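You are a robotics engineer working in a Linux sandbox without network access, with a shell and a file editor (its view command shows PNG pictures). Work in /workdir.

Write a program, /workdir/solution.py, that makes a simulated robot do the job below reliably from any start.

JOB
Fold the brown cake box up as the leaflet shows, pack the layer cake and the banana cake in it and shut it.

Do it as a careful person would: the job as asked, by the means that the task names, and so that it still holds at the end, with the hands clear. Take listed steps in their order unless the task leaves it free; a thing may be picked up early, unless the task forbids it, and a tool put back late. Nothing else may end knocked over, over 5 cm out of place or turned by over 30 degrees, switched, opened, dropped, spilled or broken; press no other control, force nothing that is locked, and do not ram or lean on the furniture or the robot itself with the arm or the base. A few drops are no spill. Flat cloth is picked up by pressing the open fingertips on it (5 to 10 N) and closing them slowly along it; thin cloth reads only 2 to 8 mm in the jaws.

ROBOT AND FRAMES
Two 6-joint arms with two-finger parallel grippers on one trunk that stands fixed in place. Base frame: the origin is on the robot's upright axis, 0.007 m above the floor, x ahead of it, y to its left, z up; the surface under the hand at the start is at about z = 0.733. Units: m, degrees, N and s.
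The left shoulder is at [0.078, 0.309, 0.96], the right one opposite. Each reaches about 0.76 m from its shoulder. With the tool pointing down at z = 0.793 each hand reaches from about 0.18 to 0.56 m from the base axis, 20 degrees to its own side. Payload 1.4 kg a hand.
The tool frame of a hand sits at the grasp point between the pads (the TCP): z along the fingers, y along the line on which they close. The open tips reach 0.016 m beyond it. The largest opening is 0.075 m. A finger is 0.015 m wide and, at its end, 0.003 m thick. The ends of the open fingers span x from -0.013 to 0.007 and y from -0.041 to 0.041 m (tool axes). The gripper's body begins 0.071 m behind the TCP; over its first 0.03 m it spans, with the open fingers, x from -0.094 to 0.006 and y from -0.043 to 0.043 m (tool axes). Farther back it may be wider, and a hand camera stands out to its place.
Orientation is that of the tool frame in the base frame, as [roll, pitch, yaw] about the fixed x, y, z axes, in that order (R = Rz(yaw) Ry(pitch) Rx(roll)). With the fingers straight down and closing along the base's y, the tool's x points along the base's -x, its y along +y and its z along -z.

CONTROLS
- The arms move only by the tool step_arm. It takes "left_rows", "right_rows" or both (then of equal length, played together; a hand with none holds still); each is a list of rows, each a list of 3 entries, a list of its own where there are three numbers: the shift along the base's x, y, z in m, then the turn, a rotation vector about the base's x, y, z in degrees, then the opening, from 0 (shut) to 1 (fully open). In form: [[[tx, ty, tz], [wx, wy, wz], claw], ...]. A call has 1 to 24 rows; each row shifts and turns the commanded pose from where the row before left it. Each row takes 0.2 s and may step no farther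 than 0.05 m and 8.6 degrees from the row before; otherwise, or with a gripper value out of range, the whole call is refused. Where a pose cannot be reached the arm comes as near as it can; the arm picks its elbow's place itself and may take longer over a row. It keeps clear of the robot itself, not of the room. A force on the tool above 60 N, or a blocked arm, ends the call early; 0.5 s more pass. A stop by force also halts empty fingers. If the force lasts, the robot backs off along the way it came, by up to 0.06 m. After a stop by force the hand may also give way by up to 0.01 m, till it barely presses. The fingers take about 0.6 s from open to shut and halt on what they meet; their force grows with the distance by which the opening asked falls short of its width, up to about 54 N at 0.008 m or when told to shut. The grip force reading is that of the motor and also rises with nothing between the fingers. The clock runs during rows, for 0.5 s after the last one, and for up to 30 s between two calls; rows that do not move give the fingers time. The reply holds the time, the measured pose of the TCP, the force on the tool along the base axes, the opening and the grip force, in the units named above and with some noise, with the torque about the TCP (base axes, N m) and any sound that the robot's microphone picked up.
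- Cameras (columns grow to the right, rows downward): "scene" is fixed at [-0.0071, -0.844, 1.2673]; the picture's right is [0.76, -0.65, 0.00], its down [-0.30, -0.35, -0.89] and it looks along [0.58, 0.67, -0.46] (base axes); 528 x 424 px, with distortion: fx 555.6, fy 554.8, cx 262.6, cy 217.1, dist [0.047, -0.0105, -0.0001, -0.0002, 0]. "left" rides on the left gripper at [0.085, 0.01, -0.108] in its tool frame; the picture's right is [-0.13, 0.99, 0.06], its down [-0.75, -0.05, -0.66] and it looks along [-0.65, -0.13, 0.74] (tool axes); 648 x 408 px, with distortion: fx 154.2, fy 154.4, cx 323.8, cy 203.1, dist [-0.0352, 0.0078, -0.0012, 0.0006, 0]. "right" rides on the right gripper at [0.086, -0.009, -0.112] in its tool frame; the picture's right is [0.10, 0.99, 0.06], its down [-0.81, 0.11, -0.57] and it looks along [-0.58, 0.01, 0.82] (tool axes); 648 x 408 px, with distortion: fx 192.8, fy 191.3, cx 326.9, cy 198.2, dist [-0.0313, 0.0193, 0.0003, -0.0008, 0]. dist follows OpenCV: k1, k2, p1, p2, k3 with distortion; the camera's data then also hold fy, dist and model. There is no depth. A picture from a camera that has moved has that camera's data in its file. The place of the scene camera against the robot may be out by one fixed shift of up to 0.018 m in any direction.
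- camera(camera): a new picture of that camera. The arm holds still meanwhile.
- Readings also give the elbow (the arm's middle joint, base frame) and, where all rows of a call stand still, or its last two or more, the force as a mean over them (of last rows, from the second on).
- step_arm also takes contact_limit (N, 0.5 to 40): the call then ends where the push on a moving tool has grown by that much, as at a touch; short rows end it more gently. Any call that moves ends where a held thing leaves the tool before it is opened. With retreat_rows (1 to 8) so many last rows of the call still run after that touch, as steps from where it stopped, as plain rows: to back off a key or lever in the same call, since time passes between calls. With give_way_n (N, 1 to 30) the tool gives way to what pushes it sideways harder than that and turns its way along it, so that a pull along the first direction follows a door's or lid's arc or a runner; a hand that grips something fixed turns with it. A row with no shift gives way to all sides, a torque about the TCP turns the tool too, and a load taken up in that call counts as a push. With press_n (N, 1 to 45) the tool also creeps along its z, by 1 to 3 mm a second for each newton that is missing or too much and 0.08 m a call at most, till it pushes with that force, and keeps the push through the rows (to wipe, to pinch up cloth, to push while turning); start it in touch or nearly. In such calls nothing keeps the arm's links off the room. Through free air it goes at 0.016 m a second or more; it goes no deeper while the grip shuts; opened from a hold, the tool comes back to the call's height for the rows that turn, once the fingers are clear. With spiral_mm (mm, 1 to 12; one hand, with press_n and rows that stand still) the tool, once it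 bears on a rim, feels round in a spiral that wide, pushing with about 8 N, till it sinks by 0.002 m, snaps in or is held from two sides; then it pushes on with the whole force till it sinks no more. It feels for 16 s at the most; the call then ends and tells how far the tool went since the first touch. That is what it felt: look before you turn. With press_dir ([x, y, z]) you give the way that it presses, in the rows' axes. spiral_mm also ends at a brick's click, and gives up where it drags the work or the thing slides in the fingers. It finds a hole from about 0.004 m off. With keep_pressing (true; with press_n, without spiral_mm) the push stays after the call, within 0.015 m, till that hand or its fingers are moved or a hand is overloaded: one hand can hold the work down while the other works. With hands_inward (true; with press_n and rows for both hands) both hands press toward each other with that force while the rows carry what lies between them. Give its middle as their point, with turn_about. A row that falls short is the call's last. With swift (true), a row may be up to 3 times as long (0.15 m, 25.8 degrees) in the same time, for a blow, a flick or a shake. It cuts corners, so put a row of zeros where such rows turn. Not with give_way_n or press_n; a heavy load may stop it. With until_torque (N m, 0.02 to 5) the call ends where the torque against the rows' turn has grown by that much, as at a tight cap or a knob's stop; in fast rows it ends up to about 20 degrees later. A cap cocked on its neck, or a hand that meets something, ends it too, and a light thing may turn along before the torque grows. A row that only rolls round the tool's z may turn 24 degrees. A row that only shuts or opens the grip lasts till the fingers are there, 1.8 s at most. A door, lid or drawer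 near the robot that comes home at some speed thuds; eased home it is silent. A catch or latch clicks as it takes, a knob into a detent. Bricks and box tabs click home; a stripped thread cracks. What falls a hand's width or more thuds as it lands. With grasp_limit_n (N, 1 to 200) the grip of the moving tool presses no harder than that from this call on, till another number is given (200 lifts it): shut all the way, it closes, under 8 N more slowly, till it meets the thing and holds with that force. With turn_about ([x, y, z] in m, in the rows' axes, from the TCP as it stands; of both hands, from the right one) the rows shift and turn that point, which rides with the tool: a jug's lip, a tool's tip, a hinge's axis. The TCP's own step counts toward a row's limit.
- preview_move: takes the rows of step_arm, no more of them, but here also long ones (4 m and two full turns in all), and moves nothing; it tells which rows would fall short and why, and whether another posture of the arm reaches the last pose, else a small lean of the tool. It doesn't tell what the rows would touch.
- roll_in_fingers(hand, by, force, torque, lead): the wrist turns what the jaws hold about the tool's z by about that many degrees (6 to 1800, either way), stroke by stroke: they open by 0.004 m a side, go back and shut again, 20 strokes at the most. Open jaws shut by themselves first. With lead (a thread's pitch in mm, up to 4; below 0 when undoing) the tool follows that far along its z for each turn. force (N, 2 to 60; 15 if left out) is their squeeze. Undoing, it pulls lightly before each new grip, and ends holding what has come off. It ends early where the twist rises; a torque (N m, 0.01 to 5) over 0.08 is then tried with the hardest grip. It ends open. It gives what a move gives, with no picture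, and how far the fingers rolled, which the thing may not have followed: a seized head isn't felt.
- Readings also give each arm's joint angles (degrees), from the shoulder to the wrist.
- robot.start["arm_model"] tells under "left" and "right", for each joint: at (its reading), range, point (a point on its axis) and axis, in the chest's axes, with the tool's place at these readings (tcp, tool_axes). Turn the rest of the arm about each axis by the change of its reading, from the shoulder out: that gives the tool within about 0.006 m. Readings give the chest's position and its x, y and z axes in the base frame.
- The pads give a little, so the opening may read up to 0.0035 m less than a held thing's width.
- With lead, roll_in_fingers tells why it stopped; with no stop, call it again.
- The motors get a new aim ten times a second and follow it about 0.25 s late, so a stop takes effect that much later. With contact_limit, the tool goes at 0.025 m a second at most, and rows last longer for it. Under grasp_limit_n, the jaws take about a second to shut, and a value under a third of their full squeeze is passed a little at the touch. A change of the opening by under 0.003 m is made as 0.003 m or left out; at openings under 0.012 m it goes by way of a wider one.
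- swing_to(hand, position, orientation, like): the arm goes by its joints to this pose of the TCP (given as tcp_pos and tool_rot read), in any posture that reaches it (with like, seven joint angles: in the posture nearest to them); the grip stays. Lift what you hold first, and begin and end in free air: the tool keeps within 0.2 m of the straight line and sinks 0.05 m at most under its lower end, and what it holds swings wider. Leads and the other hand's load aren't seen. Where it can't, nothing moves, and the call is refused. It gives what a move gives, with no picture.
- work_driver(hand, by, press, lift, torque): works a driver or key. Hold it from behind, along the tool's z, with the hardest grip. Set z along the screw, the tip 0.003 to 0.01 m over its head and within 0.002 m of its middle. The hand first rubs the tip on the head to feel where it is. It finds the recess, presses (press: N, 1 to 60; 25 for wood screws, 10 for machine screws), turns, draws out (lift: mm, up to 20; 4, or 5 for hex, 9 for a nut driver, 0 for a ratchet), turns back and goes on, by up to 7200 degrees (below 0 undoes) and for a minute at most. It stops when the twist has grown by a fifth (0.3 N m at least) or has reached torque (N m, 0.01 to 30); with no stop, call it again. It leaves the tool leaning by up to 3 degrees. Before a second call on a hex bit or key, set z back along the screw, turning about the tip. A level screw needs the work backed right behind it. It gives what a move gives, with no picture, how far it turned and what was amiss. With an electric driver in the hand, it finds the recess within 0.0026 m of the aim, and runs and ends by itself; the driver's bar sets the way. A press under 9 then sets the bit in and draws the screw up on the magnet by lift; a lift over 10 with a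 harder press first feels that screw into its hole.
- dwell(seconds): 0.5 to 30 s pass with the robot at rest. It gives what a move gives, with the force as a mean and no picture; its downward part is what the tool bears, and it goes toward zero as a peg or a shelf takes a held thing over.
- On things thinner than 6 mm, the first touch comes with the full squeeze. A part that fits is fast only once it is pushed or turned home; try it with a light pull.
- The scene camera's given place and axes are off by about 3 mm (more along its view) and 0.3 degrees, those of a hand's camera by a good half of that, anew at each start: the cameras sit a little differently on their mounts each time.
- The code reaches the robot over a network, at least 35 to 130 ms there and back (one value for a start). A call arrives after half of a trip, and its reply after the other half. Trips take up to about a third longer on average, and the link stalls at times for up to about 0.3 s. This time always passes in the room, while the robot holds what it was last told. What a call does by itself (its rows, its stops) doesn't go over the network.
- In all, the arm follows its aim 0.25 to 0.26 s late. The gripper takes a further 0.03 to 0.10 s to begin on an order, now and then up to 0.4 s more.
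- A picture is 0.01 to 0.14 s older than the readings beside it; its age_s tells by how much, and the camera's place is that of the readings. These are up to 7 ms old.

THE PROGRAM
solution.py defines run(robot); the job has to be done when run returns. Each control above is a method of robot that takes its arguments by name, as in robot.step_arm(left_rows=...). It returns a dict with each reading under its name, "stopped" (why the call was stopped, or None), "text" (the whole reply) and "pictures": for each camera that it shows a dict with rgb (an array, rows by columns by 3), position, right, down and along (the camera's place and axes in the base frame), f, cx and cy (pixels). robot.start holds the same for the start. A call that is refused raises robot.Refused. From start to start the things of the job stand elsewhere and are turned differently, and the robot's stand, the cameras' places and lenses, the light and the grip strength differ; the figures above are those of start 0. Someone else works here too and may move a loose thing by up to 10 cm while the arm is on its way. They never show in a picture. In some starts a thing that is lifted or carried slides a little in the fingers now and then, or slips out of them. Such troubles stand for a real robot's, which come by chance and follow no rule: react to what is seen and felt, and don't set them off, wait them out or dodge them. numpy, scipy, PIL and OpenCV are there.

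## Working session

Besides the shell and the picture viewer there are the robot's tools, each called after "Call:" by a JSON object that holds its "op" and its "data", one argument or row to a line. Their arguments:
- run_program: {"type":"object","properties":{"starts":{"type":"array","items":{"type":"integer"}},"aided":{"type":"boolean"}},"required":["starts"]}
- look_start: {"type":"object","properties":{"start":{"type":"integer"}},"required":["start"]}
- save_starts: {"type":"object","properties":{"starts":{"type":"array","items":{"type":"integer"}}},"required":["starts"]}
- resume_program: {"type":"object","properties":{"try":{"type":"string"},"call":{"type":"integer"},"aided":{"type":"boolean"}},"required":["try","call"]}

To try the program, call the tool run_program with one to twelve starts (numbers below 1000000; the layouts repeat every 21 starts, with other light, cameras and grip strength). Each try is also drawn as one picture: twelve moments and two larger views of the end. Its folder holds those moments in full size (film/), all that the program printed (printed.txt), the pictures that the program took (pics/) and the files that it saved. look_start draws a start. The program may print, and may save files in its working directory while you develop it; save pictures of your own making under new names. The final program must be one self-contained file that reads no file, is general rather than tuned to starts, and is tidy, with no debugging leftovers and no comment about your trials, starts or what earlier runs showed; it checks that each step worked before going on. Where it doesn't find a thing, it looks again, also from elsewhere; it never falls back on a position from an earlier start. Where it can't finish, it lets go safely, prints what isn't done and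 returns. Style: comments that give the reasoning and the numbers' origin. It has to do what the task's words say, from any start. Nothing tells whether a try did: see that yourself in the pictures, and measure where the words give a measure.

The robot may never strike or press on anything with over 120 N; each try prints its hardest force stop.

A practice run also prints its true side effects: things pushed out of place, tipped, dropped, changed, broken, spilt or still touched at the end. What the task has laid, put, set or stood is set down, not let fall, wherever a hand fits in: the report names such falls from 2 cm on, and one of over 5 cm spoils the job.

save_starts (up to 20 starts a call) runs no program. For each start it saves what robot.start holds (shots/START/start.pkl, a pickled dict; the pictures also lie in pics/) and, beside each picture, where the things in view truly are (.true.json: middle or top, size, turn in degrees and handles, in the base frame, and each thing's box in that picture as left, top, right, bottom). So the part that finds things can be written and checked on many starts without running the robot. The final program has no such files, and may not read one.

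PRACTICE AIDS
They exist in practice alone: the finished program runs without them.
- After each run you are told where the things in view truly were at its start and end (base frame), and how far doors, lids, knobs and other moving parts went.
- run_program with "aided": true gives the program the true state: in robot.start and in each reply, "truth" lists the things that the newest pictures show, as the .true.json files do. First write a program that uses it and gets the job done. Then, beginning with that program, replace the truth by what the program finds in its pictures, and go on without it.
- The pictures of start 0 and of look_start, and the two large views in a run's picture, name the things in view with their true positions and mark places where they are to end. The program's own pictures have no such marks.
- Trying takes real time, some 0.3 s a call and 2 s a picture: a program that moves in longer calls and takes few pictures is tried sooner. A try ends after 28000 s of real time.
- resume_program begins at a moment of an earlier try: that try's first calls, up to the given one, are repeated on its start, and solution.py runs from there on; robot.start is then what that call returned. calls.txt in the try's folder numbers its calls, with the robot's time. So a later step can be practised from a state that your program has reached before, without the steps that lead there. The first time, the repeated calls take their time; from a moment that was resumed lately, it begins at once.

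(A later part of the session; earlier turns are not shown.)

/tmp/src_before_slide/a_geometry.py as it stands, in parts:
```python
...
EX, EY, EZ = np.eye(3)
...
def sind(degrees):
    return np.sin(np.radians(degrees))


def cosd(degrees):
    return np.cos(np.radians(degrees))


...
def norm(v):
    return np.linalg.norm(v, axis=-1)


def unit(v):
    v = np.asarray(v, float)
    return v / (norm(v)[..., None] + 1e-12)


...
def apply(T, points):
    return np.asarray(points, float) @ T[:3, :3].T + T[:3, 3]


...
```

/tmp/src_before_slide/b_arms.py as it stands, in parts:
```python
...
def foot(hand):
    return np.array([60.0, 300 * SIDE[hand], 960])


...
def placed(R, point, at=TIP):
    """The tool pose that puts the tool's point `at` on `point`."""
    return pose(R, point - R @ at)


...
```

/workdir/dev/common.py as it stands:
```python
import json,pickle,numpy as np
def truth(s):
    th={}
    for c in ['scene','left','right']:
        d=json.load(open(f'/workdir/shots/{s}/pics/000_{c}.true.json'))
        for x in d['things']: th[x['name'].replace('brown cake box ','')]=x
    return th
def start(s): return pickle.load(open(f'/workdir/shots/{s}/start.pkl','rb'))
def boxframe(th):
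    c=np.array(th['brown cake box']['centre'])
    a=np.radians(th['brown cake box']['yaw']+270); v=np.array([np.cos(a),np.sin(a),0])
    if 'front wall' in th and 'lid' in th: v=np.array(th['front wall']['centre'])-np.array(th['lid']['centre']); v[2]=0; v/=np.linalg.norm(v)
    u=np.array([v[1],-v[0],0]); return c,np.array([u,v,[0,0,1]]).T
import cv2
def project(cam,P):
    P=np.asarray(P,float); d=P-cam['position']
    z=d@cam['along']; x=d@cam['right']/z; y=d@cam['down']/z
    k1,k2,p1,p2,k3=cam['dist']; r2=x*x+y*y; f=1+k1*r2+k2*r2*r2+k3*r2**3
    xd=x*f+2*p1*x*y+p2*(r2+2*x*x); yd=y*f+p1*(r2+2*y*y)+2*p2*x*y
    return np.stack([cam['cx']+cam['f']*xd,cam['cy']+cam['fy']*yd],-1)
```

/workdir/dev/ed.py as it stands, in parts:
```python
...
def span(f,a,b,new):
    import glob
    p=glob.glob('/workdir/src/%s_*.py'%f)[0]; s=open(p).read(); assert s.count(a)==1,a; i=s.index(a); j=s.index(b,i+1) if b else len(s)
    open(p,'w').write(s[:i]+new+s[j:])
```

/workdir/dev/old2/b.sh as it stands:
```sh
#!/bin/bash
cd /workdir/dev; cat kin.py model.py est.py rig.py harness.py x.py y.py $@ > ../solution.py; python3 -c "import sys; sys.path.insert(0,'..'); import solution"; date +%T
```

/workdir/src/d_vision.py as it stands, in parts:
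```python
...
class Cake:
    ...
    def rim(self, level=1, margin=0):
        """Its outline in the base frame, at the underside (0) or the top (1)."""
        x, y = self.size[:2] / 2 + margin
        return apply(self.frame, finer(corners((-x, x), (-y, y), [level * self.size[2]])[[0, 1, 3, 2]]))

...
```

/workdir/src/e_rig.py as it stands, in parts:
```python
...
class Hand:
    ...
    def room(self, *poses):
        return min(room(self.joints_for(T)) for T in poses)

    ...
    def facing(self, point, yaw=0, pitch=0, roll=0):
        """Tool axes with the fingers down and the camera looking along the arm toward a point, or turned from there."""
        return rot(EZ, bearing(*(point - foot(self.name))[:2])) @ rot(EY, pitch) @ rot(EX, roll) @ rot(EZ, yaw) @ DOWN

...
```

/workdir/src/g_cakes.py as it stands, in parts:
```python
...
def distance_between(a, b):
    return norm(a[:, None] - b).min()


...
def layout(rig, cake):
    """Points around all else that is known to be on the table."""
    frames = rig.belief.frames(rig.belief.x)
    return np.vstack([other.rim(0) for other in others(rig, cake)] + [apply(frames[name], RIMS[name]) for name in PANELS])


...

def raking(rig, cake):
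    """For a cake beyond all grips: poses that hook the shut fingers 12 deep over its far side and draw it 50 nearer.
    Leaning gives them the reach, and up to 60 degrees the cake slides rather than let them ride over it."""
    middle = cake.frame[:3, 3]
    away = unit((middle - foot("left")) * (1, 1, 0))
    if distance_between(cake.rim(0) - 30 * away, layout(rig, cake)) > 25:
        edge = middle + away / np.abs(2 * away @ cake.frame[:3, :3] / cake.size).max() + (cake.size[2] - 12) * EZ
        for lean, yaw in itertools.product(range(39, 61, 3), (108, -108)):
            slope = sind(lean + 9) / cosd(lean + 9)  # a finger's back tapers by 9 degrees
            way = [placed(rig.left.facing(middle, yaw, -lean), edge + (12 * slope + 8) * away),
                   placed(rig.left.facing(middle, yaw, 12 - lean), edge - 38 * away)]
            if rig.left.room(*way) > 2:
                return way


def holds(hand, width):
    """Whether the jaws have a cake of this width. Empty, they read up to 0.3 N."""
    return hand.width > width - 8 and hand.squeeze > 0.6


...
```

```bash
cd /workdir/dev; cat b.sh py ck.py t_r1.py t_l2.py; cat harness.py; cat mocks.sh
```

```text
#!/bin/bash
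# b.sh [final | extra files]: builds solution.py, with the development harness unless "final"
cd /workdir/dev; if [ "$1" = final ]; then cat ../src/[a-y]_*.py; else cat ../src/[a-y]_*.py harness.py $@; fi > ../solution.py; python3 -c "import sys; sys.path.insert(0,'..'); import solution"; date +%T
#!/bin/bash
# py FILE: runs a scratch script with the dev helpers on its path
cd /workdir/dev; OMP_NUM_THREADS=1 PYTHONPATH=/workdir/dev:$PYTHONPATH python3 "$@"
"""ck.py LAST RUN:CALL ...: writes ckpt.py with the program's last saved states up to these calls."""
import sys,glob,pickle,base64,zlib
o={}
for a in sys.argv[2:]:
    run,c=a.split(':'); d=sorted(glob.glob('/workdir/runs/%s*'%run))[0]; S=pickle.load(open(d+'/states.pkl','rb'))[0]; c=max(k for k in S if k<=int(c)); print(d,c,'step',pickle.loads(S[c])['step'])
    o[pickle.load(open(d+'/log.pkl','rb'))[c][2]['time_s']]=c,base64.b64encode(zlib.compress(S[c]))
open('/workdir/dev/ckpt.py','w').write('LAST = %s\nBLOB = %r\n'%(sys.argv[1],o))
from ld import *
import types
for run in ('091_start63','091_start84'):
    L=load(run); S,K=pickle.load(open(rundir(run)+'/states.pkl','rb')); st=pickle.loads(S[max(S)])
    rig=Rig(types.SimpleNamespace(start=L[0][2])); rig.belief=Belief(st['x'],st['cov']); z=rig.belief.place[2]-1.5
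    cake=Cake('layer cake',714,145,z,99); rig.cakes={'b':Cake('banana cake',602,305,z,0)}
    middle = cake.frame[:3, 3]; away = unit((middle - foot("left")) * (1, 1, 0))
    print(run,rig.belief.x[:6].round(1),distance_between(cake.rim(0) - 30 * away, layout(rig, cake)))
    edge = middle + away / np.abs(2 * away @ cake.frame[:3, :3] / cake.size).max() + (cake.size[2] - 12) * EZ
    for lean in (40,45,50,55,60,70):
        print(lean,'%.0f'%(12*sind(lean+9)/cosd(lean+9)+8),[[max([d for d in range(-100,120,2) if rig.left.room(placed(rig.left.facing(middle,yaw,-lean),edge+d*away))>m]+[-999]) for m in (2,1)] for yaw in (108,-108)])
"""t_l2.py RUN [a b]: both hands and the box while the lid is shut"""
from ld import *
run=sys.argv[1]; L=load(run); S,K=pickle.load(open(rundir(run)+'/states.pkl','rb'))
first=min(k for k in S if pickle.loads(S[k])['step']==9); a,b=map(int,sys.argv[2:4]) if len(sys.argv)>2 else (first+12,first+70)
st=pickle.loads(S[first]); B=Belief(st['x'],st['cov']); th={}; f=lambda v:','.join('%d'%x for x in np.round(v)); ref=None
for i,x in enumerate(L[:b]):
    if not x: continue
    n,k,r=x; th.update({x['name'].replace('brown cake box ',''):x for x in r.get('truth',[])})
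    if i>=first and ref is None: ref=tplace(th)
    if i<a or 'left_grip_width' not in r: continue
    o=[]
    for h in SIDE:
        if h+'_rows' in k or n=='dwell' or len(sys.argv)>4:
            T=inv(B.box)@B.correction(h,read_joints(h,r))@read_pose(h,r)
            o.append('%s%s %s F%s'%(h[0].upper(),'*'*(h+'_rows' in k),f(apply(T,TIP)),f(-np.array(r[h+'_wrist_force'])@B.box[:3,:3])))
    print(i,*o,'|',f([th[TK[x]]['now'] for x in ('back','lid','flap')]),'d'+f((tplace(th)-ref)[[0,1,3]]),'t%d'%th['brown cake box']['tilt'] if th['brown cake box']['tilt'] else '')

import pickle, traceback, time, sys, base64, zlib
TK = {'near side':'right side','far side':'left side','near front ear':'right front ear','far front ear':'left front ear','near back ear':'right back ear','far back ear':'left back ear',
      'front':'front wall','top':'wall top','inner':'inner wall','back':'back wall','lid':'lid','near wing':'right lid wing','far wing':'left lid wing','flap':'lid flap'}
SH = {k: ''.join(w[0] for w in k.split()) if ' ' in k else k[:2].upper() for k in TK}
class Rec:
    def __init__(self, robot):
        self.r = robot; self.start = robot.start; self.Refused = robot.Refused
        self.log = [('start', {}, robot.start)]; self.th = {}; self.see(robot.start)
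    def see(self, out):
        self.now = {x['name'].replace('brown cake box ', ''): x for x in out.get('truth', [])}; self.th.update(self.now)
    def __getattr__(self, name):
        def f(**kw):
            if len(self.log) > 2500: raise RuntimeError("too many calls")
            out = getattr(self.r, name)(**kw); self.see(out)
            small = dict(out, pictures={k: dict(p, rgb=cv2.imencode('.png', np.asarray(p['rgb']))[1]) for k, p in out.get('pictures', {}).items()})
            self.log.append((name, kw, small))
            for l in out['text'].split('\n'):
                if name != 'camera' and not l.startswith(('left_', 'right_', 'chest', 'time_s', 'stops so')) and 'joints allow' not in l:
                    OUT.append('LEFT' if 'left the tool' in l else '{%d %s}' % (call(), re.sub(r'approached as far as the arm can|\(the readings.*|\(1 is at the shoulder\)', '', l)[:150]))
            return out
        return f
NOTES, OUT, STATES, LOOKS, FIRST, BLOB, REC, RIG, OFF, SHOWN, STEP, LAST, MOCK = [], [], {}, {}, 0, None, None, None, np.zeros(4), {}, 0, 99, False
def call(): return FIRST + len(REC.log) - 1
def f0(a): return ','.join('%.0f' % (x + 0.0) for x in np.round(np.ravel(a)) + 0.0)
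def note(*a):
    NOTES.append('[%d] ' % call() + ' '.join(map(str, (*OUT, *a)))); OUT.clear()
def tplace(th):
    b = th['brown cake box']; yaw = (b['yaw'] + 360) % 360 - 180
    return np.r_[np.array(b['centre']) * 1000, yaw]
def tnow(k): return REC.th.get(TK[k], {}).get('now', 0)
def changes():
    o = ['%s=%.0f' % (SH[k], tnow(k)) for k in TK if abs(tnow(k) - SHOWN.get(k, 0)) > 2.5 and not SHOWN.update({k: tnow(k)})]
    b = REC.th.get('brown cake box')
    if b and (abs(tplace(REC.th) - SHOWN.get('box', 0)) > (6, 6, 3, 3)).any(): SHOWN['box'] = tplace(REC.th); o.append('box' + f0(SHOWN['box']) + (' t%d' % b['tilt'] if b['tilt'] else ''))
    for n in CAKES:
        c = REC.th.get(n)
        if c and abs(np.r_[np.array(c['centre']) * 1000, c['tilt']] - SHOWN.get(n, 0)).max() > 4: SHOWN[n] = np.r_[np.array(c['centre']) * 1000, c['tilt']]; o.append(n[:3] + f0(SHOWN[n]))
    return ' '.join(o)
def save():
    STATES[call()] = pickle.dumps(dict(step=STEP, off=OFF, shown=SHOWN, x=RIG.belief.x, cov=RIG.belief.cov, heard=RIG.heard, cakes={k: c.numbers for k, c in RIG.cakes.items()},
                                       hands=[{k: v for k, v in vars(h).items() if k != 'rig'} for h in RIG.hands]))
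def wrap(owner, name, before=None, after=None):
    get, put = (owner.__getitem__, owner.__setitem__) if isinstance(owner, dict) else (lambda n: getattr(owner, n), lambda n, v: setattr(owner, n, v))
    f = get(name)
    def g(*a, **k):
        if before: before(*a, **k)
        try: r = f(*a, **k)
        except Upset as e:
            if not hasattr(e, 'told'): e.told = 1; OUT.append('UPSET(%s %s@%d)' % (e, name, call()))
            raise
        if after: after(r, *a, **k)
        return r
    put(name, g)
def after_track(ok, rig, views):
    e = f0((rig.belief.place - tplace(REC.th) - OFF)[[0, 1, 3]]) if REC.th else f0(rig.belief.place[[0, 1, 3]])
    prior = dict(zip(CREASES, np.sqrt(np.diag(LOOKS[call()][1]))[54:]))
    bad = ['%s~%.0f' % (SH[k], a) for k, a in rig.belief.folds.items() if (abs(a - tnow(k)) > 2.5 or not REC.th) and prior[k] > 2.5]
    OUT.append('<%d %s%s %s>' % (call(), '' if ok else 'FAIL ', f0(100 * np.array(SHARES)), ' '.join([e] + bad)))
SHARES = []
def before_track(rig, views): SHARES.clear(); LOOKS[call()] = (rig.belief.x.copy(), rig.belief.cov.copy())
def order_check(r, h, T, push):
    q = h.ordered; m = min((q - LOW).min(), (HIGH - q).min()); short = norm(chain(h.name, solve(h.name, inv(RIG.belief.correction(h.name, q)) @ T))[0][:3, 3] - (inv(RIG.belief.correction(h.name, q)) @ T)[:3, 3])
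    if m < -2 or short > 2:
        w = [f.name for f in traceback.extract_stack() if f.name not in ('g', 'order_check', 'rows_for', 'play', 'move', 'settle')][-2:]
        k = 'LIMIT(%s J%d' % ('/'.join(w), 1 + np.minimum(q - LOW, HIGH - q).argmin()); v = max(-m, short)
        old = [o for o in OUT if str(o).startswith(k)]
        for o in old: v = max(v, float(o.split()[-1][:-1])); OUT.remove(o)
        OUT.append('%s %.0f)' % (k, v))
def instrument():
    G = globals()
    wrap(Belief, 'fitted', None, lambda r, *a, **k: SHARES.extend(r[1]))
    wrap(Rig, 'track', before_track, after_track); wrap(Rig, 'look', lambda *a, **k: save()); wrap(Hand, 'order', None, order_check); wrap(Hand, 'play')
    wrap(Rig, 'dwell', None, lambda r, rig, s: s > 2 and REC.th and OUT.append('(%s)' % changes()))
    for o, names in ((Crease, 'stroke bend press_over'), (Front, 'swing_up push_up set_top roll_in press_top'),
                     (G, 'hold rake_cake drag_cake carry_cake hold_front lift_by_flap stand_back_wall push_lid tuck_flap')):
        for n in names.split(): wrap(o, n, None, lambda r, *a, n=n, **k: OUT.append('%s: %s' % (n, changes())))
    for n in 'fold_up fold_ear slide_box'.split(): wrap(G, n, None, lambda r, *a, n=n, **k: note(changes()))
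    wrap(G, 'grip_gently', None, lambda r, h, w, y, f: OUT.append('grip %.1f/%.1f+%.0f %.1fN' % (h.width, w, y - w - 4, h.squeeze)))
    def gd(g): return 'p%.0fr%.0fo%.0f' % (np.degrees(np.arcsin(abs(g[0, 2]))), np.degrees(np.arcsin(abs(g[2, 1]))), apply(g, TIP)[0]) + 's' * int(abs(g[0, 1]) > .1)
    wrap(G, 'carry_cake', lambda rig, c, g, T, h: OUT.append('CARRY:%s:%s>%s' % (c.name[0], gd(g), f0(T[:2, 3]))))
    wrap(G, 'drag_cake', lambda rig, c, g, w: OUT.append('DRAG:%s:%s>%s(%s)' % (c.name[0], gd(g), f0((c.frame @ w[-1])[:2, 3]), f0([*w[-1][:2, 3], bearing(*w[-1][:2, 0])]))))
    def rake(rig, a, b):
        OUT.append('DRAG:RAKE%.0f>%s' % (np.degrees(np.arccos(-a[2, 2])), f0(apply(a, TIP))))
        if MOCK:
            c = min(rig.cakes.values(), key=lambda c: norm(c.frame[:3, 3] - a[:3, 3])); rig.cakes[c.name] = c.moved(shift(*50 * unit((b - a)[:3, 3] * (1, 1, 0))) @ c.frame)
    wrap(G, 'rake_cake', rake)
    def cal(r, rig):
        if REC.th: OFF[:] = rig.belief.place - tplace(REC.th)
        OUT.append('cal %s off %s' % (f0(100 * np.array(SHARES[-14:])), f0(OFF)))
    wrap(G, 'calibrate', lambda rig: SHARES.clear(), cal)
    def cakefit(r, *a, **k):
        if sys._getframe(2).f_code.co_name == '<genexpr>': return
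        c, q = r; t = REC.th.get(c.name); OUT.append('<%d %s q%.0f %s>' % (call(), c.name[:3], 100 * q, f0(np.r_[c.numbers[:2] - OFF[:2] - 1000 * np.array(t['centre'][:2]), (c.numbers[3] - t['yaw'] + 90) % 180 - 90]) if t else f0(c.numbers)))
    wrap(G, 'fit_cake', None, cakefit)
    wrap(G, 'find_cake', lambda *a: LOOKS.update({call(): (RIG.belief.x.copy(), RIG.belief.cov.copy())}), lambda r, b, v, n: r[1] < .76 - .03 * len(v) and OUT.append('<%d no %s%.0f>' % (call(), n[:3], 100 * r[1])))
    def made(r, rig, robot):
        global RIG; RIG = rig
        if BLOB:
            rig.belief = Belief(ST['x'], ST['cov']); rig.heard = ST['heard']; rig.cakes = {k: Cake(k, *c) for k, c in ST['cakes'].items()}
            for h, v in zip(rig.hands, ST['hands']): vars(h).update(v)
    wrap(Rig, '__init__', None, made)
    def step(i, name, f):
        def g(rig):
            global STEP; STEP = i; save()
            try: f(rig)
            except Failed as e: note('FAILED', e, changes()); raise
            note(changes(), '#%d done' % i)
        return name, g
    STEPS[:] = [step(i, *s) for i, s in enumerate(STEPS) if STEP <= i <= LAST]
real_run = run
def run(robot):
    global REC, ST, STEP, FIRST
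    REC = Rec(robot)
    if BLOB: FIRST, blob = BLOB[min(BLOB, key=lambda t: abs(t - robot.start['time_s']))]; ST = pickle.loads(zlib.decompress(base64.b64decode(blob))); STEP = ST['step']; OFF[:] = ST['off']; SHOWN.update(ST['shown'])
    instrument()
    try: real_run(REC)
    except Exception:
        e = sys.exc_info(); note('EXC', repr(e[1]), ' < '.join('%s:%d' % (f.name, f.lineno) for f in traceback.extract_tb(e[2])[:0:-1] if f.name != 'g')); print(NOTES[-1][-300:])
    finally:
        note('END', changes(), 'cpu %.0f' % time.process_time())
        if not MOCK: pickle.dump([None] * FIRST + REC.log, open('log.pkl', 'wb')); pickle.dump((STATES, LOOKS), open('states.pkl', 'wb'))
        open('notes.txt', 'w').write('\n'.join(NOTES) + '\n')
#!/bin/bash
cd /workdir/dev; seq 0 20 | xargs -P2 -I{} sh -c './py mock.py {} | grep -v "is folded" | sed "s/CARRY://g; s/r0o0//g" | tr "\n" " "; echo -n "| "'; echo
```

```bash
cd /workdir/dev; cat ed.py; cat mock.py; cat s.py; for r in 091_start63 091_start84 090_start63; do sed 's/LEFT //g; s/<[^>]*>//g' ../runs/$r/notes.txt | cut -c1-700; done
```

```text
def sub(f,*pairs):
    import glob
    p=glob.glob('/workdir/src/%s_*.py'%f)[0] if len(f)==1 else f; s=open(p).read()
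    for a,b in zip(pairs[::2],pairs[1::2]):
        assert s.count(a)==1,(s.count(a),a); s=s.replace(a,b)
    open(p,'w').write(s)
def span(f,a,b,new):
    import glob
    p=glob.glob('/workdir/src/%s_*.py'%f)[0]; s=open(p).read(); assert s.count(a)==1,a; i=s.index(a); j=s.index(b,i+1) if b else len(s)
    open(p,'w').write(s[:i]+new+s[j:])
"""Kinematics-only stand-in for the robot and its vision, to catch unreachable poses and typos before a real try."""
import sys,os; sys.path.insert(0,'/workdir'); sys.path.insert(0,'/workdir/dev')
from common import *
import solution as S
n=int(sys.argv[1]); th=truth(n)
JAW={}
class Mock:
    class Refused(Exception): pass
    def __init__(s):
        s.start=start(n); s.T={h:S.read_pose(h,s.start) for h in S.SIDE}; s.r=dict(s.start,text='time_s',heard='click',stopped=None,pictures={}); s.lim=200
    def step_arm(s,**kw):
        r=dict(s.r); s.lim=kw.get('grasp_limit_n',s.lim)
        for h in S.SIDE:
            for t,w,g in kw.get(h+'_rows',[]):
                assert np.linalg.norm(t)<=.05 and np.linalg.norm(w)<=8.6
                s.T[h]=S.pose(S.rot(w,np.linalg.norm(w))@s.T[h][:3,:3],s.T[h][:3,3]+1000*np.array(t)); cake=any(f.name in('carry_cake','drag_cake') for f in S.traceback.extract_stack()); g=JAW.setdefault(g,g-.8/75*(abs(r[h+'_grip_width']-g*.075-.0022)<1e-5)); r[h+'_grip_width']=max(g*0.075,.044 if cake else .002); r[h+'_grip_force']=8*(r[h+'_grip_width']>g*.075)
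            q=S.solve(h,s.T[h])-getattr(S.RIG,h).lead; k=-S.SIDE[h]; M=S.chain(h,q-getattr(S.RIG,h).give(q,getattr(S.RIG,h).push))[0]
            r[h+'_joint angles']=[k*q[0],q[1],0,q[2],q[3],90+k*q[4],k*q[5]]; r[h+'_tcp_pos']=M[:3,3]/1000
            r[h+'_tool_rot']=S.Rotation.from_matrix(M[:3,:3]).as_euler('xyz',degrees=True)
        s.r=r; return r
    def dwell(s,**kw): return s.r
    def camera(s,camera): return {'pictures':{},'text':'','stopped':None}
c,R=boxframe(th)
def blank(v): b=S.Belief(); b.place[:]=*c*1000,S.bearing(*R[:2,0]); return b
S.find_blank=blank; S.Rig.view=lambda s,n:s.robot.camera(camera=n)
def fitted(b,v,r=0):
    b=S.Belief(b.x,b.cov); f=b.x[54:]; f[f==88]=95; f[[6,10]]=np.minimum(f[[6,10]],87)
    for i in range(54,68): b.doubt(i,.1)
    return b,[1]*len(v)
S.Belief.fitted=fitted
S.find_cake=lambda b,v,k:(S.RIG.cakes.get(k) or S.Cake(k,*np.array(th[k]['centre'][:2])*1000,b.place[2]-1.5,th[k]['yaw'],th[k]['size'][0]/.00124),1)
S.fit_cake=lambda b,v,c,*a:(S.RIG.cakes[c.name],1)
S.bare_table=lambda *a:S.GRID[...,1]<330
S.Belief.camera=lambda b,v:S.RIG.left.tool@S.shift(85,0,-108)
S.after_track=lambda *a:0
S.MOCK=True; os.chdir('/tmp'); S.run(Mock()); import re
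t=' '.join(S.NOTES); print(n,len(S.REC.log),sum(x[0]=='camera' for x in S.REC.log),*re.findall(r'(?:CARRY|DRAG)\S+',t)[:-2],*dict.fromkeys(re.findall(r'LIMIT\(.*?\)|UPSET\(.*?\)|cpu \d+',t)),*re.findall(r'<\d+ (\w+ )q100 (\d+,-?\d+)',t) if len(sys.argv)>2 else '')
"""s.py RUN...: what was unusual in these runs, in short"""
import sys,glob,re
for d in [d for r in sys.argv[1:] for d in sorted(glob.glob('/workdir/runs/%s*'%r))]:
    t=re.sub(r'\s+',' ',open(d+'/notes.txt').read()); o=[]
    for m in re.finditer(r'cal [\d,]* off \S+|UPSET\(.*?\)|LIMIT\(.*?\)|\{.*?\}|<.*?>|FAILED.{0,45}|EXC.{0,200}|(stroke|bend|press_over|roll_in|push_up|tuck_flap|lift_by_flap|carry_cake): ((?:\w+=-?\d+ |\w{3}\d+,\S+ )*)',t):
        s=m[0]
        if s[0]=='<':
            w=s[1:-1].split()
            if w[1]=='no' or w[1]=='FAIL': o.append(s); continue
            if w[1] in('lay','ban'):
                if 0<int(w[2][1:])<50: o.append(s)
                continue
            sh=list(map(int,w[1].split(','))); e=[abs(int(x)) for x in w[2].split(',')]
            if len(sh)>2 or sh[0]<75 or 4<max(e)<200: o.append(s)
        elif s[0]=='{': o.append('click' if 'click, click' in s else s[:110])
        elif s.startswith('cal'): o.append('cal%d %s'%(min(map(int,s.split()[1].split(','))),s.split()[3]))
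        elif m[1]: a=re.search(r'=(-?\d+)',m[2]); o.append({'stroke':'s','bend':'U','press_over':'P'}[m[1]]+(a[1] if a else '-') if m[1] in('stroke','bend','press_over') else m[1][:4]+':'+m[2].strip())
    end=dict(re.findall(r'(\w+)=(-?\d+)',t))
    print('==',d.split('/')[-1],*o,'|',re.findall(r'#\d',t)[-1:],*['%s%s'%kv for kv in end.items()])
[35] cal 100,98,97,97,80,52,98,98,98,98,99,97,99,98 off -3,-1,3,-1 box466,-208,734,12 lay714,145,750,0 ban474,204,750,0 #0 done
[692] CARRY:b:p25r0o0>600,305  grip 45.0/45.7+0 4.7N carry_cake: ban604,306,750,0 CARRY:b:p30r0o0>620,290  grip 45.0/45.3+0 4.9N carry_cake: ban622,292,750,0 CARRY:b:p30r0o0>600,305  grip 45.0/45.0+0 5.0N carry_cake: ban602,307,750,0 CARRY:b:p25r0o0>610,290  grip 45.3/45.3+0 5.0N carry_cake: ban614,291,750,0 CARRY:b:p25r0o0>600,320  grip 45.0/45.0+0 4.7N carry_cake: ban603,321,750,0 CARRY:b:p25r0o0>600,290  grip 45.0/45.7+0 4.8N carry_cake: ban602,292,750,0 CARRY:b:p25r0o0>600,320  grip 45.3/45.3+0 4.9N carry_cake: ban603,322,750,0 CARRY:b:p25r0o0>600,290  grip 45.0/45.7+0 5.3N carry_cake: ban602,291,750,0 CARRY:b:p25r0o0>600,320  grip 45.0/45.7+0 4.7N carry_cake: ban600,321,750,0 CARRY:b:p2
[703] END  cpu 47
[35] cal 98,98,99,97,80,48,99,100,97,99,99,99,98,100 off 1,-2,1,-1 box466,-208,734,12 lay714,145,750,0 ban474,204,750,0 #0 done
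[609] CARRY:b:p20r0o0>600,305  grip 46.2/45.3+0 4.7N carry_cake: ban598,307,750,0 CARRY:b:p25r0o0>610,290  grip 46.0/46.0+0 4.8N carry_cake: ban608,292,750,0 CARRY:b:p25r0o0>600,320  grip 46.0/45.7+0 5.4N carry_cake: ban598,322,750,0 CARRY:b:p20r0o0>600,290  UPSET( carry_cake@202) CARRY:b:p20r0o0>600,305  grip 46.0/46.0+0 5.0N carry_cake: ban595,307,750,0 CARRY:b:p25r0o0>610,290  grip 46.2/46.3+0 4.9N carry_cake: ban607,292,750,0 CARRY:b:p25r0o0>600,320  grip 46.0/46.0+0 5.2N carry_cake: ban597,323,750,0 CARRY:b:p25r0o0>610,305  grip 46.2/46.0+0 4.7N carry_cake: ban609,306,750,0 CARRY:b:p30r0o0>630,320  grip 46.0/45.7+0 5.1N carry_cake: ban629,322,750,0 CARRY:b:p30r0o0>600,305  grip 46.2/46.
[620] LIMIT(rest/travel J3 5) {614 left hand out of reach, : row 5 (row 5: the arm can't take that pose from this posture; short by 0.007 m and 0.0 degrees)} END  cpu 45
[35] cal 100,98,98,98,84,50,98,97,98,98,100,96,98,98 off -3,-1,3,-1 box466,-208,734,12 lay714,145,750,0 ban474,204,750,0 #0 done
[391] CARRY:b:p25r0o0>600,305  grip 45.0/45.3+0 4.8N carry_cake: ban601,304,750,0 DRAG:l:p24r25o-40s>614,147(-19,-97,30)  UPSET( drag_cake@103) DRAG:l:p0r0o0>639,195(-60,-75,-90)  UPSET( drag_cake@119) DRAG:l:p0r0o0>638,197(-60,-75,-90)  UPSET( drag_cake@136) DRAG:l:p0r0o0>638,197(-60,-75,-90)  {155 left hand out of reach, : row 1 (row 1: joint 4 at its end ; short by 0.01 m and 1.0 degrees)} UPSET( grip_gently@194) DRAG:l:p0r0o0>638,193(-60,-75,-90)  {216 left hand out of reach, : row 1 (row 1: the arm can't take that pose from this posture; short by 0.009 m and 1.0 degrees)} UPSET( grip_gently@252) DRAG:l:p0r0o0>639,195(-60,-75,-90) {268 left hand out of reach, : row 1 (row 1: joint 4 at i
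[402] LIMIT(rest/travel J6 48) LIMIT(rest/travel J4 10) {397 left hand out of reach, : row 15 (row 15: joint 4 at its end ; short by 0.014 m and 6.0 degrees)} END  cpu 51
```

```bash
cd /workdir/dev; grep -n "def raking" -A16 ../src/g_cakes.py | head -20
cat > /tmp/e1.py <<'EOF'
import sys; sys.path.insert(0,'/workdir/dev')
from ed import *
span('g','def raking(','def holds(','''def raking(rig, cake):
    """For a cake beyond all grips: poses that hook the shut fingers 14 deep behind its nearer end and draw that in by 50.
    Leaning gives them the reach, and up to 60 degrees the cake slides rather than let them ride over it."""
    end = min(apply(cake.frame, [(-38, 0, 0), (38, 0, 0)]), key=lambda point: norm(point - foot("left")))
    away = unit((end - foot("left")) * (1, 1, 0))
    if distance_between(cake.rim(0) - 30 * away, layout(rig, cake)) > 25:
        edge = end + away * cake.size[1] / 2 / np.abs(away @ cake.frame[:3, :3]).max() + (cake.size[2] - 14) * EZ
        for margin, lean, yaw in itertools.product((2, 1), range(39, 61, 3), (108, -108)):
            slope = sind(lean + 9) / cosd(lean + 9)  # a finger's back tapers by 9 degrees
            way = [placed(rig.left.facing(end, yaw, -lean), edge + (14 * slope + 8) * away),
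                   placed(rig.left.facing(end, yaw, 12 - lean), edge - 36 * away)]
            if rig.left.room(*way) > margin:
                return way


''')
EOF
python3 /tmp/e1.py; ./b.sh; for n in 0 21 2 23; do ./py mock.py $n | cut -c1-400; done
```

```text
145:def raking(rig, cake):
146-    """For a cake beyond all grips: poses that hook the shut fingers 12 deep over its far side and draw it 50 nearer.
147-    Leaning gives them the reach, and up to 60 degrees the cake slides rather than let them ride over it."""
148-    middle = cake.frame[:3, 3]
149-    away = unit((middle - foot("left")) * (1, 1, 0))
150-    if distance_between(cake.rim(0) - 30 * away, layout(rig, cake)) > 25:
151-        edge = middle + away / np.abs(2 * away @ cake.frame[:3, :3] / cake.size).max() + (cake.size[2] - 12) * EZ
152-        for lean, yaw in itertools.product(range(39, 61, 3), (108, -108)):
153-            slope = sind(lean + 9) / cosd(lean + 9)  # a finger's back tapers by 9 degrees
154-            way = [placed(rig.left.facing(middle, yaw, -lean), edge + (12 * slope + 8) * away),
155-                   placed(rig.left.facing(middle, yaw, 12 - lean), edge - 38 * away)]
156-            if rig.left.room(*way) > 2:
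157-                return way
158-
159-
160-def holds(hand, width):
161-    """Whether the jaws have a cake of this width. Empty, they read up to 0.3 N."""
12:09:49
The box is folded, packed and shut.
0 970 149 CARRY:b:p25r0o0>610,290 DRAG:RAKE48>762,173,751 DRAG:l:p30r25o20>651,159(8,13,60) cpu 11
The box is folded, packed and shut.
21 970 149 CARRY:b:p25r0o0>610,290 DRAG:RAKE48>762,173,751 DRAG:l:p30r25o20>651,159(8,13,60) cpu 11
The box is folded, packed and shut.
2 967 146 DRAG:l:p30r25o40>668,227(32,-32,-45) CARRY:b:p20r0o0>600,320 cpu 9
The box is folded, packed and shut.
23 967 146 DRAG:l:p30r25o40>668,227(32,-32,-45) CARRY:b:p20r0o0>600,320 cpu 9
```

```bash
cd /workdir/dev; echo "LAST = 1" > ckpt.py; ./b.sh ckpt.py
```

```text
12:11:21
```

Call:
{"op": "run_program", "data": {
  "starts": [63,84,42,21],
  "aided": true
}}

```text
start 63: the program ran to its end; ended at 286 s after 222 calls; force stops 0; side effects: none; picture: runs/092_start63/film.png
truly, at the start (base frame, m): brown cake box middle [0.466, -0.208, 0.734], turned -168.0 degrees; layer cake middle [0.714, 0.145, 0.75], turned 99.0 degrees; brown cake box inside top [0.466, -0.21, 0.736], turned -168.0 degrees; banana cake middle [0.474, 0.204, 0.75], turned 91.0 degrees; brown cake box right lid wing middle [0.404, -0.44, 0.734], turned to 0.0 degrees (shut 90.0, open 0.0); brown cake box right back ear middle [0.372, -0.338, 0.734], turned to 0.0 degrees (shut 90.0, open 0.0); brown cake box right side middle [0.35, -0.232, 0.734], turned to 0.0 degrees (shut 90.0, open 0.0); brown cake box lid middle [0.509, -0.415, 0.734], turned to 0.0 degrees (shut 90.0, open 0.0); brown cake box lid flap middle [0.528, -0.512, 0.734], turned to 0.0 degrees (shut 90.0, open 0.0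); brown cake box back wall middle [0.488, -0.315, 0.734], turned to -0.0 degrees (shut 90.0, open 0.0); brown cake box right front ear middle [0.329, -0.127, 0.734], turned to -0.0 degrees (shut 90.0, open 0.0)
truly, at the end (base frame, m): brown cake box middle [0.466, -0.208, 0.734], turned -168.0 degrees; layer cake middle [0.599, 0.17, 0.75], turned 167.0 degrees; brown cake box inside top [0.466, -0.21, 0.736], turned -168.0 degrees; banana cake middle [0.6, 0.307, 0.75], turned -179.0 degrees; brown cake box right lid wing middle [0.404, -0.44, 0.734], turned to 0.0 degrees (shut 90.0, open 0.0); brown cake box right back ear middle [0.372, -0.338, 0.734], turned to 0.0 degrees (shut 90.0, open 0.0); brown cake box lid middle [0.509, -0.415, 0.734], turned to 0.0 degrees (shut 90.0, open 0.0); brown cake box right side middle [0.35, -0.232, 0.734], turned to 0.0 degrees (shut 90.0, open 0.0); brown cake box back wall middle [0.488, -0.315, 0.734], turned to -0.0 degrees (shut 90.0, open 0.0); brown cake box lid flap middle [0.528, -0.512, 0.734], turned to 0.0 degrees (shut 90.0, open 0.0); brown cake box right front ear middle [0.329, -0.127, 0.734], turned to -0.0 degrees (shut 90.0, open 0.0); brown cake box left lid wing middle [0.615, -0.397, 0.734], turned to 0.0 degrees (shut 90.0, open 0.0); brown cake box left back ear middle [0.603, -0.29, 0.734], turned to 0.0 degrees (shut 90.0, open 0.0); brown cake box front wall middle [0.444, -0.102, 0.734], turned to -0.0 degrees (shut 90.0, open 0.0); brown cake box left side middle [0.582, -0.185, 0.734], turned to 0.0 degrees (shut 90.0, open 0.0); brown cake box wall top middle [0.438, -0.073, 0.734], turned to -0.0 degrees (shut 90.0, open 0.0)
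truly, parts that move: brown cake box right lid wing turns from 90 (shut) to 0 (open) degrees: 0 at the start, 0 to 0 on the way, 0 at the end; brown cake box right back ear turns from 90 (shut) to 0 (open) degrees: 0 at the start, 0 to 0 on the way, 0 at the end; brown cake box right side turns from 90 (shut) to 0 (open) degrees: 0 at the start, 0 to 0 on the way, 0 at the end; brown cake box lid turns from 90 (shut) to 0 (open) degrees: 0 at the start, 0 to 0 on the way, 0 at the end; brown cake box lid flap turns from 90 (shut) to 0 (open) degrees: 0 at the start, 0 to 0 on the way, 0 at the end; brown cake box back wall turns from 90 (shut) to 0 (open) degrees: -0 at the start, -0 to -0 on the way, -0 at the end; brown cake box right front ear turns from 90 (shut) to 0 (open) degrees: -0 at the start, -0 to -0 on the way, -0 at the end; brown cake box left lid wing turns from 90 (shut) to 0 (open) degrees: 0 at the start, 0 to 0 on the way, 0 at the end
The box is folded, packed and shut.

start 84: the program ran to its end; ended at 281 s after 203 calls; force stops 0; side effects: none; picture: runs/092_start84/film.png
truly, at the start (base frame, m): brown cake box middle [0.466, -0.208, 0.734], turned -168.0 degrees; layer cake middle [0.714, 0.145, 0.75], turned 99.0 degrees; brown cake box inside top [0.466, -0.21, 0.736], turned -168.0 degrees; banana cake middle [0.474, 0.204, 0.75], turned 91.0 degrees; brown cake box right side middle [0.35, -0.232, 0.734], turned to 0.0 degrees (shut 90.0, open 0.0); brown cake box right front ear middle [0.329, -0.127, 0.734], turned to -0.0 degrees (shut 90.0, open 0.0); brown cake box right back ear middle [0.372, -0.338, 0.734], turned to 0.0 degrees (shut 90.0, open 0.0); brown cake box front wall middle [0.444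, -0.102, 0.734], turned to -0.0 degrees (shut 90.0, open 0.0); brown cake box back wall middle [0.488, -0.315, 0.734], turned to -0.0 degrees (shut 90.0, open 0.0); brown cake box wall top middle [0.438, -0.073, 0.734], turned to -0.0 degrees (shut 90.0, open 0.0); brown cake box inner wall middle [0.432, -0.044, 0.734], turned to -0.0 degrees (shut 90.0, open 0.0); brown cake box left side middle [0.582, -0.185, 0.734], turned to 0.0 degrees (shut 90.0, open 0.0); brown cake box right lid wing middle [0.404, -0.44, 0.734], turned to 0.0 degrees (shut 90.0, open 0.0); brown cake box left front ear middle [0.56, -0.079, 0.734], turned to -0.0 degrees (shut 90.0, open 0.0); brown cake box lid middle [0.509, -0.415, 0.734], turned to 0.0 degrees (shut 90.0, open 0.0); brown cake box left back ear middle [0.603, -0.29, 0.734], turned to 0.0 degrees (shut 90.0, open 0.0)
truly, at the end (base frame, m): brown cake box middle [0.466, -0.208, 0.734], turned -168.0 degrees; layer cake middle [0.596, 0.169, 0.75], turned 167.0 degrees; brown cake box inside top [0.466, -0.21, 0.736], turned -168.0 degrees; banana cake middle [0.599, 0.302, 0.75], turned -179.0 degrees; brown cake box right lid wing middle [0.404, -0.44, 0.734], turned to 0.0 degrees (shut 90.0, open 0.0); brown cake box right back ear middle [0.372, -0.338, 0.734], turned to 0.0 degrees (shut 90.0, open 0.0); brown cake box lid middle [0.509, -0.415, 0.734], turned to 0.0 degrees (shut 90.0, open 0.0); brown cake box right side middle [0.35, -0.232, 0.734], turned to 0.0 degrees (shut 90.0, open 0.0); brown cake box back wall middle [0.488, -0.315, 0.734], turned to -0.0 degrees (shut 90.0, open 0.0); brown cake box lid flap middle [0.528, -0.512, 0.734], turned to 0.0 degrees (shut 90.0, open 0.0); brown cake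 box right front ear middle [0.329, -0.127, 0.734], turned to -0.0 degrees (shut 90.0, open 0.0); brown cake box left lid wing middle [0.615, -0.397, 0.734], turned to 0.0 degrees (shut 90.0, open 0.0); brown cake box left back ear middle [0.603, -0.29, 0.734], turned to 0.0 degrees (shut 90.0, open 0.0); brown cake box front wall middle [0.444, -0.102, 0.734], turned to -0.0 degrees (shut 90.0, open 0.0); brown cake box left side middle [0.582, -0.185, 0.734], turned to 0.0 degrees (shut 90.0, open 0.0); brown cake box wall top middle [0.438, -0.073, 0.734], turned to -0.0 degrees (shut 90.0, open 0.0)
truly, parts that move: brown cake box right side turns from 90 (shut) to 0 (open) degrees: 0 at the start, 0 to 0 on the way, 0 at the end; brown cake box right front ear turns from 90 (shut) to 0 (open) degrees: -0 at the start, -0 to -0 on the way, -0 at the end; brown cake box right back ear turns from 90 (shut) to 0 (open) degrees: 0 at the start, 0 to 0 on the way, 0 at the end; brown cake box front wall turns from 90 (shut) to 0 (open) degrees: -0 at the start, -0 to -0 on the way, -0 at the end; brown cake box back wall turns from 90 (shut) to 0 (open) degrees: -0 at the start, -0 to -0 on the way, -0 at the end; brown cake box wall top turns from 90 (shut) to 0 (open) degrees: -0 at the start, -0 to -0 on the way, -0 at the end; brown cake box inner wall turns from 90 (shut) to 0 (open) degrees: -0 at the start, -0 to -0 on the way, -0 at the end; brown cake box left side turns from 90 (shut) to 0 (open) degrees: 0 at the start, 0 to 0 on the way, 0 at the end
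The box is folded, packed and shut.

start 42: the program ran to its end; ended at 276 s after 199 calls; force stops 0; side effects: none; picture: runs/092_start42/film.png
truly, at the start (base frame, m): brown cake box middle [0.466, -0.208, 0.734], turned -168.0 degrees; layer cake middle [0.714, 0.145, 0.75], turned 99.0 degrees; brown cake box inside top [0.466, -0.21, 0.736], turned -168.0 degrees; banana cake middle [0.474, 0.204, 0.75], turned 91.0 degrees; brown cake box right front ear middle [0.329, -0.127, 0.734], turned to -0.0 degrees (shut 90.0, open 0.0); brown cake box right side middle [0.35, -0.232, 0.734], turned to 0.0 degrees (shut 90.0, open 0.0); brown cake box right back ear middle [0.372, -0.338, 0.734], turned to 0.0 degrees (shut 90.0, open 0.0); brown cake box front wall middle [0.444, -0.102, 0.734], turned to -0.0 degrees (shut 90.0, open 0.0); brown cake box wall top middle [0.438, -0.073, 0.734], turned to -0.0 degrees (shut 90.0, open 0.0); brown cake box inner wall middle [0.432, -0.044, 0.734], turned to -0.0 degrees (shut 90.0, open 0.0); brown cake box back wall middle [0.488, -0.315, 0.734], turned to -0.0 degrees (shut 90.0, open 0.0); brown cake box right lid wing middle [0.404, -0.44, 0.734], turned to 0.0 degrees (shut 90.0, open 0.0); brown cake box left front ear middle [0.56, -0.079, 0.734], turned to -0.0 degrees (shut 90.0, open 0.0); brown cake box left side middle [0.582, -0.185, 0.734], turned to 0.0 degrees (shut 90.0, open 0.0); brown cake box lid middle [0.509, -0.415, 0.734], turned to 0.0 degrees (shut 90.0, open 0.0); brown cake box left back ear middle [0.603, -0.29, 0.734], turned to 0.0 degrees (shut 90.0, open 0.0)
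truly, at the end (base frame, m): brown cake box middle [0.466, -0.208, 0.734], turned -168.0 degrees; layer cake middle [0.602, 0.17, 0.75], turned 167.0 degrees; brown cake box inside top [0.466, -0.21, 0.736], turned -168.0 degrees; banana cake middle [0.602, 0.306, 0.75], turned -180.0 degrees; brown cake box right lid wing middle [0.404, -0.44, 0.734], turned to 0.0 degrees (shut 90.0, open 0.0); brown cake box right back ear middle [0.372, -0.338, 0.734], turned to 0.0 degrees (shut 90.0, open 0.0); brown cake box lid middle [0.509, -0.415, 0.734], turned to 0.0 degrees (shut 90.0, open 0.0); brown cake box right side middle [0.35, -0.232, 0.734], turned to 0.0 degrees (shut 90.0, open 0.0); brown cake box back wall middle [0.488, -0.315, 0.734], turned to -0.0 degrees (shut 90.0, open 0.0); brown cake box lid flap middle [0.528, -0.512, 0.734], turned to 0.0 degrees (shut 90.0, open 0.0); brown cake box right front ear middle [0.329, -0.127, 0.734], turned to -0.0 degrees (shut 90.0, open 0.0); brown cake box left lid wing middle [0.615, -0.397, 0.734], turned to 0.0 degrees (shut 90.0, open 0.0); brown cake box left back ear middle [0.603, -0.29, 0.734], turned to 0.0 degrees (shut 90.0, open 0.0); brown cake box front wall middle [0.444, -0.102, 0.734], turned to -0.0 degrees (shut 90.0, open 0.0); brown cake box left side middle [0.582, -0.185, 0.734], turned to 0.0 degrees (shut 90.0, open 0.0); brown cake box wall top middle [0.438, -0.073, 0.734], turned to -0.0 degrees (shut 90.0, open 0.0)
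truly, parts that move: brown cake box right front ear turns from 90 (shut) to 0 (open) degrees: -0 at the start, -0 to -0 on the way, -0 at the end; brown cake box right side turns from 90 (shut) to 0 (open) degrees: 0 at the start, 0 to 0 on the way, 0 at the end; brown cake box right back ear turns from 90 (shut) to 0 (open) degrees: 0 at the start, 0 to 0 on the way, 0 at the end; brown cake box front wall turns from 90 (shut) to 0 (open) degrees: -0 at the start, -0 to -0 on the way, -0 at the end; brown cake box wall top turns from 90 (shut) to 0 (open) degrees: -0 at the start, -0 to -0 on the way, -0 at the end; brown cake box inner wall turns from 90 (shut) to 0 (open) degrees: -0 at the start, -0 to -0 on the way, -0 at the end; brown cake box back wall turns from 90 (shut) to 0 (open) degrees: -0 at the start, -0 to -0 on the way, -0 at the end; brown cake box right lid wing turns from 90 (shut) to 0 (open) degrees: 0 at the start, 0 to 0 on the way, 0 at the end
The box is folded, packed and shut.

start 21: the program ran to its end; ended at 292 s after 220 calls; force stops 0; side effects: none; picture: runs/092_start21/film.png
truly, at the start (base frame, m): brown cake box middle [0.466, -0.208, 0.734], turned -168.0 degrees; layer cake middle [0.714, 0.145, 0.75], turned 99.0 degrees; brown cake box inside top [0.466, -0.21, 0.736], turned -168.0 degrees; banana cake middle [0.474, 0.204, 0.75], turned 91.0 degrees; brown cake box right lid wing middle [0.404, -0.44, 0.734], turned to 0.0 degrees (shut 90.0, open 0.0); brown cake box right back ear middle [0.372, -0.338, 0.734], turned to 0.0 degrees (shut 90.0, open 0.0); brown cake box lid flap middle [0.528, -0.512, 0.734], turned to 0.0 degrees (shut 90.0, open 0.0); brown cake box lid middle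 [0.509, -0.415, 0.734], turned to 0.0 degrees (shut 90.0, open 0.0); brown cake box back wall middle [0.488, -0.315, 0.734], turned to -0.0 degrees (shut 90.0, open 0.0); brown cake box right side middle [0.35, -0.232, 0.734], turned to 0.0 degrees (shut 90.0, open 0.0); brown cake box left lid wing middle [0.615, -0.397, 0.734], turned to 0.0 degrees (shut 90.0, open 0.0); brown cake box left back ear middle [0.603, -0.29, 0.734], turned to 0.0 degrees (shut 90.0, open 0.0)
truly, at the end (base frame, m): brown cake box middle [0.466, -0.208, 0.734], turned -168.0 degrees; layer cake middle [0.6, 0.169, 0.75], turned 167.0 degrees; brown cake box inside top [0.466, -0.21, 0.736], turned -168.0 degrees; banana cake middle [0.603, 0.305, 0.75], turned -180.0 degrees; brown cake box right lid wing middle [0.404, -0.44, 0.734], turned to 0.0 degrees (shut 90.0, open 0.0); brown cake box right back ear middle [0.372, -0.338, 0.734], turned to 0.0 degrees (shut 90.0, open 0.0); brown cake box lid middle [0.509, -0.415, 0.734], turned to 0.0 degrees (shut 90.0, open 0.0); brown cake box right side middle [0.35, -0.232, 0.734], turned to 0.0 degrees (shut 90.0, open 0.0); brown cake box back wall middle [0.488, -0.315, 0.734], turned to -0.0 degrees (shut 90.0, open 0.0); brown cake box lid flap middle [0.528, -0.512, 0.734], turned to 0.0 degrees (shut 90.0, open 0.0); brown cake box right front ear middle [0.329, -0.127, 0.734], turned to -0.0 degrees (shut 90.0, open 0.0); brown cake box left lid wing middle [0.615, -0.397, 0.734], turned to 0.0 degrees (shut 90.0, open 0.0); brown cake box left back ear middle [0.603, -0.29, 0.734], turned to 0.0 degrees (shut 90.0, open 0.0); brown cake box front wall middle [0.444, -0.102, 0.734], turned to -0.0 degrees (shut 90.0, open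 0.0); brown cake box left side middle [0.582, -0.185, 0.734], turned to 0.0 degrees (shut 90.0, open 0.0); brown cake box wall top middle [0.438, -0.073, 0.734], turned to -0.0 degrees (shut 90.0, open 0.0)
truly, parts that move: brown cake box right lid wing turns from 90 (shut) to 0 (open) degrees: 0 at the start, 0 to 0 on the way, 0 at the end; brown cake box right back ear turns from 90 (shut) to 0 (open) degrees: 0 at the start, 0 to 0 on the way, 0 at the end; brown cake box lid flap turns from 90 (shut) to 0 (open) degrees: 0 at the start, 0 to 0 on the way, 0 at the end; brown cake box lid turns from 90 (shut) to 0 (open) degrees: 0 at the start, 0 to 0 on the way, 0 at the end; brown cake box back wall turns from 90 (shut) to 0 (open) degrees: -0 at the start, -0 to -0 on the way, -0 at the end; brown cake box right side turns from 90 (shut) to 0 (open) degrees: 0 at the start, 0 to 0 on the way, 0 at the end; brown cake box left lid wing turns from 90 (shut) to 0 (open) degrees: 0 at the start, 0 to 0 on the way, 0 at the end; brown cake box left back ear turns from 90 (shut) to 0 (open) degrees: 0 at the start, 0 to 0 on the way, 0 at the end
The box is folded, packed and shut.
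```

```bash
cd /workdir/dev; for r in 092_start63 092_start84 092_start42 092_start21; do sed 's/LEFT //g' ../runs/$r/notes.txt | sed -n 2p | cut -c1-1500; done
```

```text
[220] CARRY:b:p25r0o0>600,305 <46 ban q83 -1,2,-2> grip 45.3/46.3+0 4.6N carry_cake: ban600,307,750,0 DRAG:RAKE54>769,168,753 rake_cake: lay683,146,750,0 DRAG:l:p40r25o0>635,137(-18,-45,30) <120 lay q95 4,-5,0> grip 53.7/46.0+11 3.2N drag_cake: lay645,140,750,0 CARRY:l:p40r0o0>600,170 <169 lay q94 3,-6,-2> grip 45.3/46.0+0 4.7N carry_cake: lay599,170,750,0  #1 done
[201] CARRY:b:p20r0o0>600,305 <46 ban q91 -1,4,0> grip 46.0/45.3+0 5.4N carry_cake: ban599,302,750,0 DRAG:RAKE54>771,174,752 rake_cake: lay673,150,750,0 DRAG:l:p30r18o-40>642,137(-5,-37,30) <113 lay q92 2,-2,0> grip 53.2/45.3+8 3.9N drag_cake: lay643,134,750,0 CARRY:l:p40r0o0>600,170 <153 lay q95 3,-2,0> grip 46.2/46.0+0 4.6N carry_cake: lay596,169,750,0  #1 done
[197] CARRY:b:p25r0o0>600,305 <46 ban q86 -3,1,0> grip 46.5/46.0+0 4.6N carry_cake: ban602,306,750,0 DRAG:RAKE51>762,173,755 rake_cake: lay678,146,750,0 DRAG:l:p40r18o0>646,155(-21,-21,45) <114 lay q88 2,-8,-2> grip 54.1/45.3+8 3.5N drag_cake: lay652,152,750,0 CARRY:l:p40r0o0>600,170 <152 lay q89 5,-4,0> grip 46.5/46.0+0 4.6N carry_cake: lay602,170,750,0  #1 done
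[218] CARRY:b:p25r0o0>600,305 <46 ban q88 -2,2,-1> grip 46.3/45.7+0 5.4N carry_cake: ban603,305,750,0 DRAG:RAKE54>765,170,753 rake_cake: lay690,145,750,0 DRAG:l:p40r25o0>629,149(-31,-52,30) <117 lay q91 1,-5,0> grip 55.2/45.3+11 3.3N drag_cake: lay654,145,750,0 CARRY:l:p40r0o0>600,170 <159 lay q94 2,-4,0> grip 46.2/45.7+0 4.8N carry_cake: lay600,169,750,0  #1 done
```

```bash
cd /workdir/dev; ./py t_l2.py 091_start45 895 935 | cut -c1-120; sed 's/LEFT //g' ../runs/091_start45/notes.txt | tail -2 | cut -c1-1200; grep -n "LID_SPOT\|FRONT_SPOT" ../src/f_fold.py
```

```text
[994] <903 98,95 1,-3,-1> hold_front:  push_lid: BA=90 LI=18 () stand_back_wall:  push_lid: fbe=89 BA=76 LI=10 box463,91,744,-3 lay457,53,762,0 ban459,119,762,0 () <934 61,70,18,63,77,63,76 1,1,0 LI~54> (BA=42 LI=6 box475,227,744,-5 lay467,189,762,0 ban471,254,762,0) tuck_flap:  <975 68,59 -6,-54,0 BA~118 LI~51 FL~90> () <992 82,72 -1,-13,0 BA~97 LI~81 FL~88>  #9 done
[996] END  cpu 37
7:NEAR_SPOT, FAR_SPOT, FRONT_SPOT, LID_SPOT = (450, -170), (418, -230), (410, -20), (458, 0)
292:    slide_box(rig.right, FRONT_SPOT)
424:    for end, spot in (("far", FRONT_SPOT), ("near", LID_SPOT)):
429:    fold_up(rig, "flap", [0], 45.8, 48, LID_SPOT)Traceback (most recent call last):
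  File "/workdir/dev/t_l2.py", line 16, in <module>
    print(i,*o,'|',f([th[TK[x]]['now'] for x in ('back','lid','flap')]),'d'+f((tplace(th)-ref)[[0,1,3]]),'t%d'%th['brown cake box']['tilt'] if th['brown cake box']['tilt'] else '')
                                                                               ~~~~~~~~~~^~~~
TypeError: unsupported operand type(s) for -: 'float' and 'NoneType'
```

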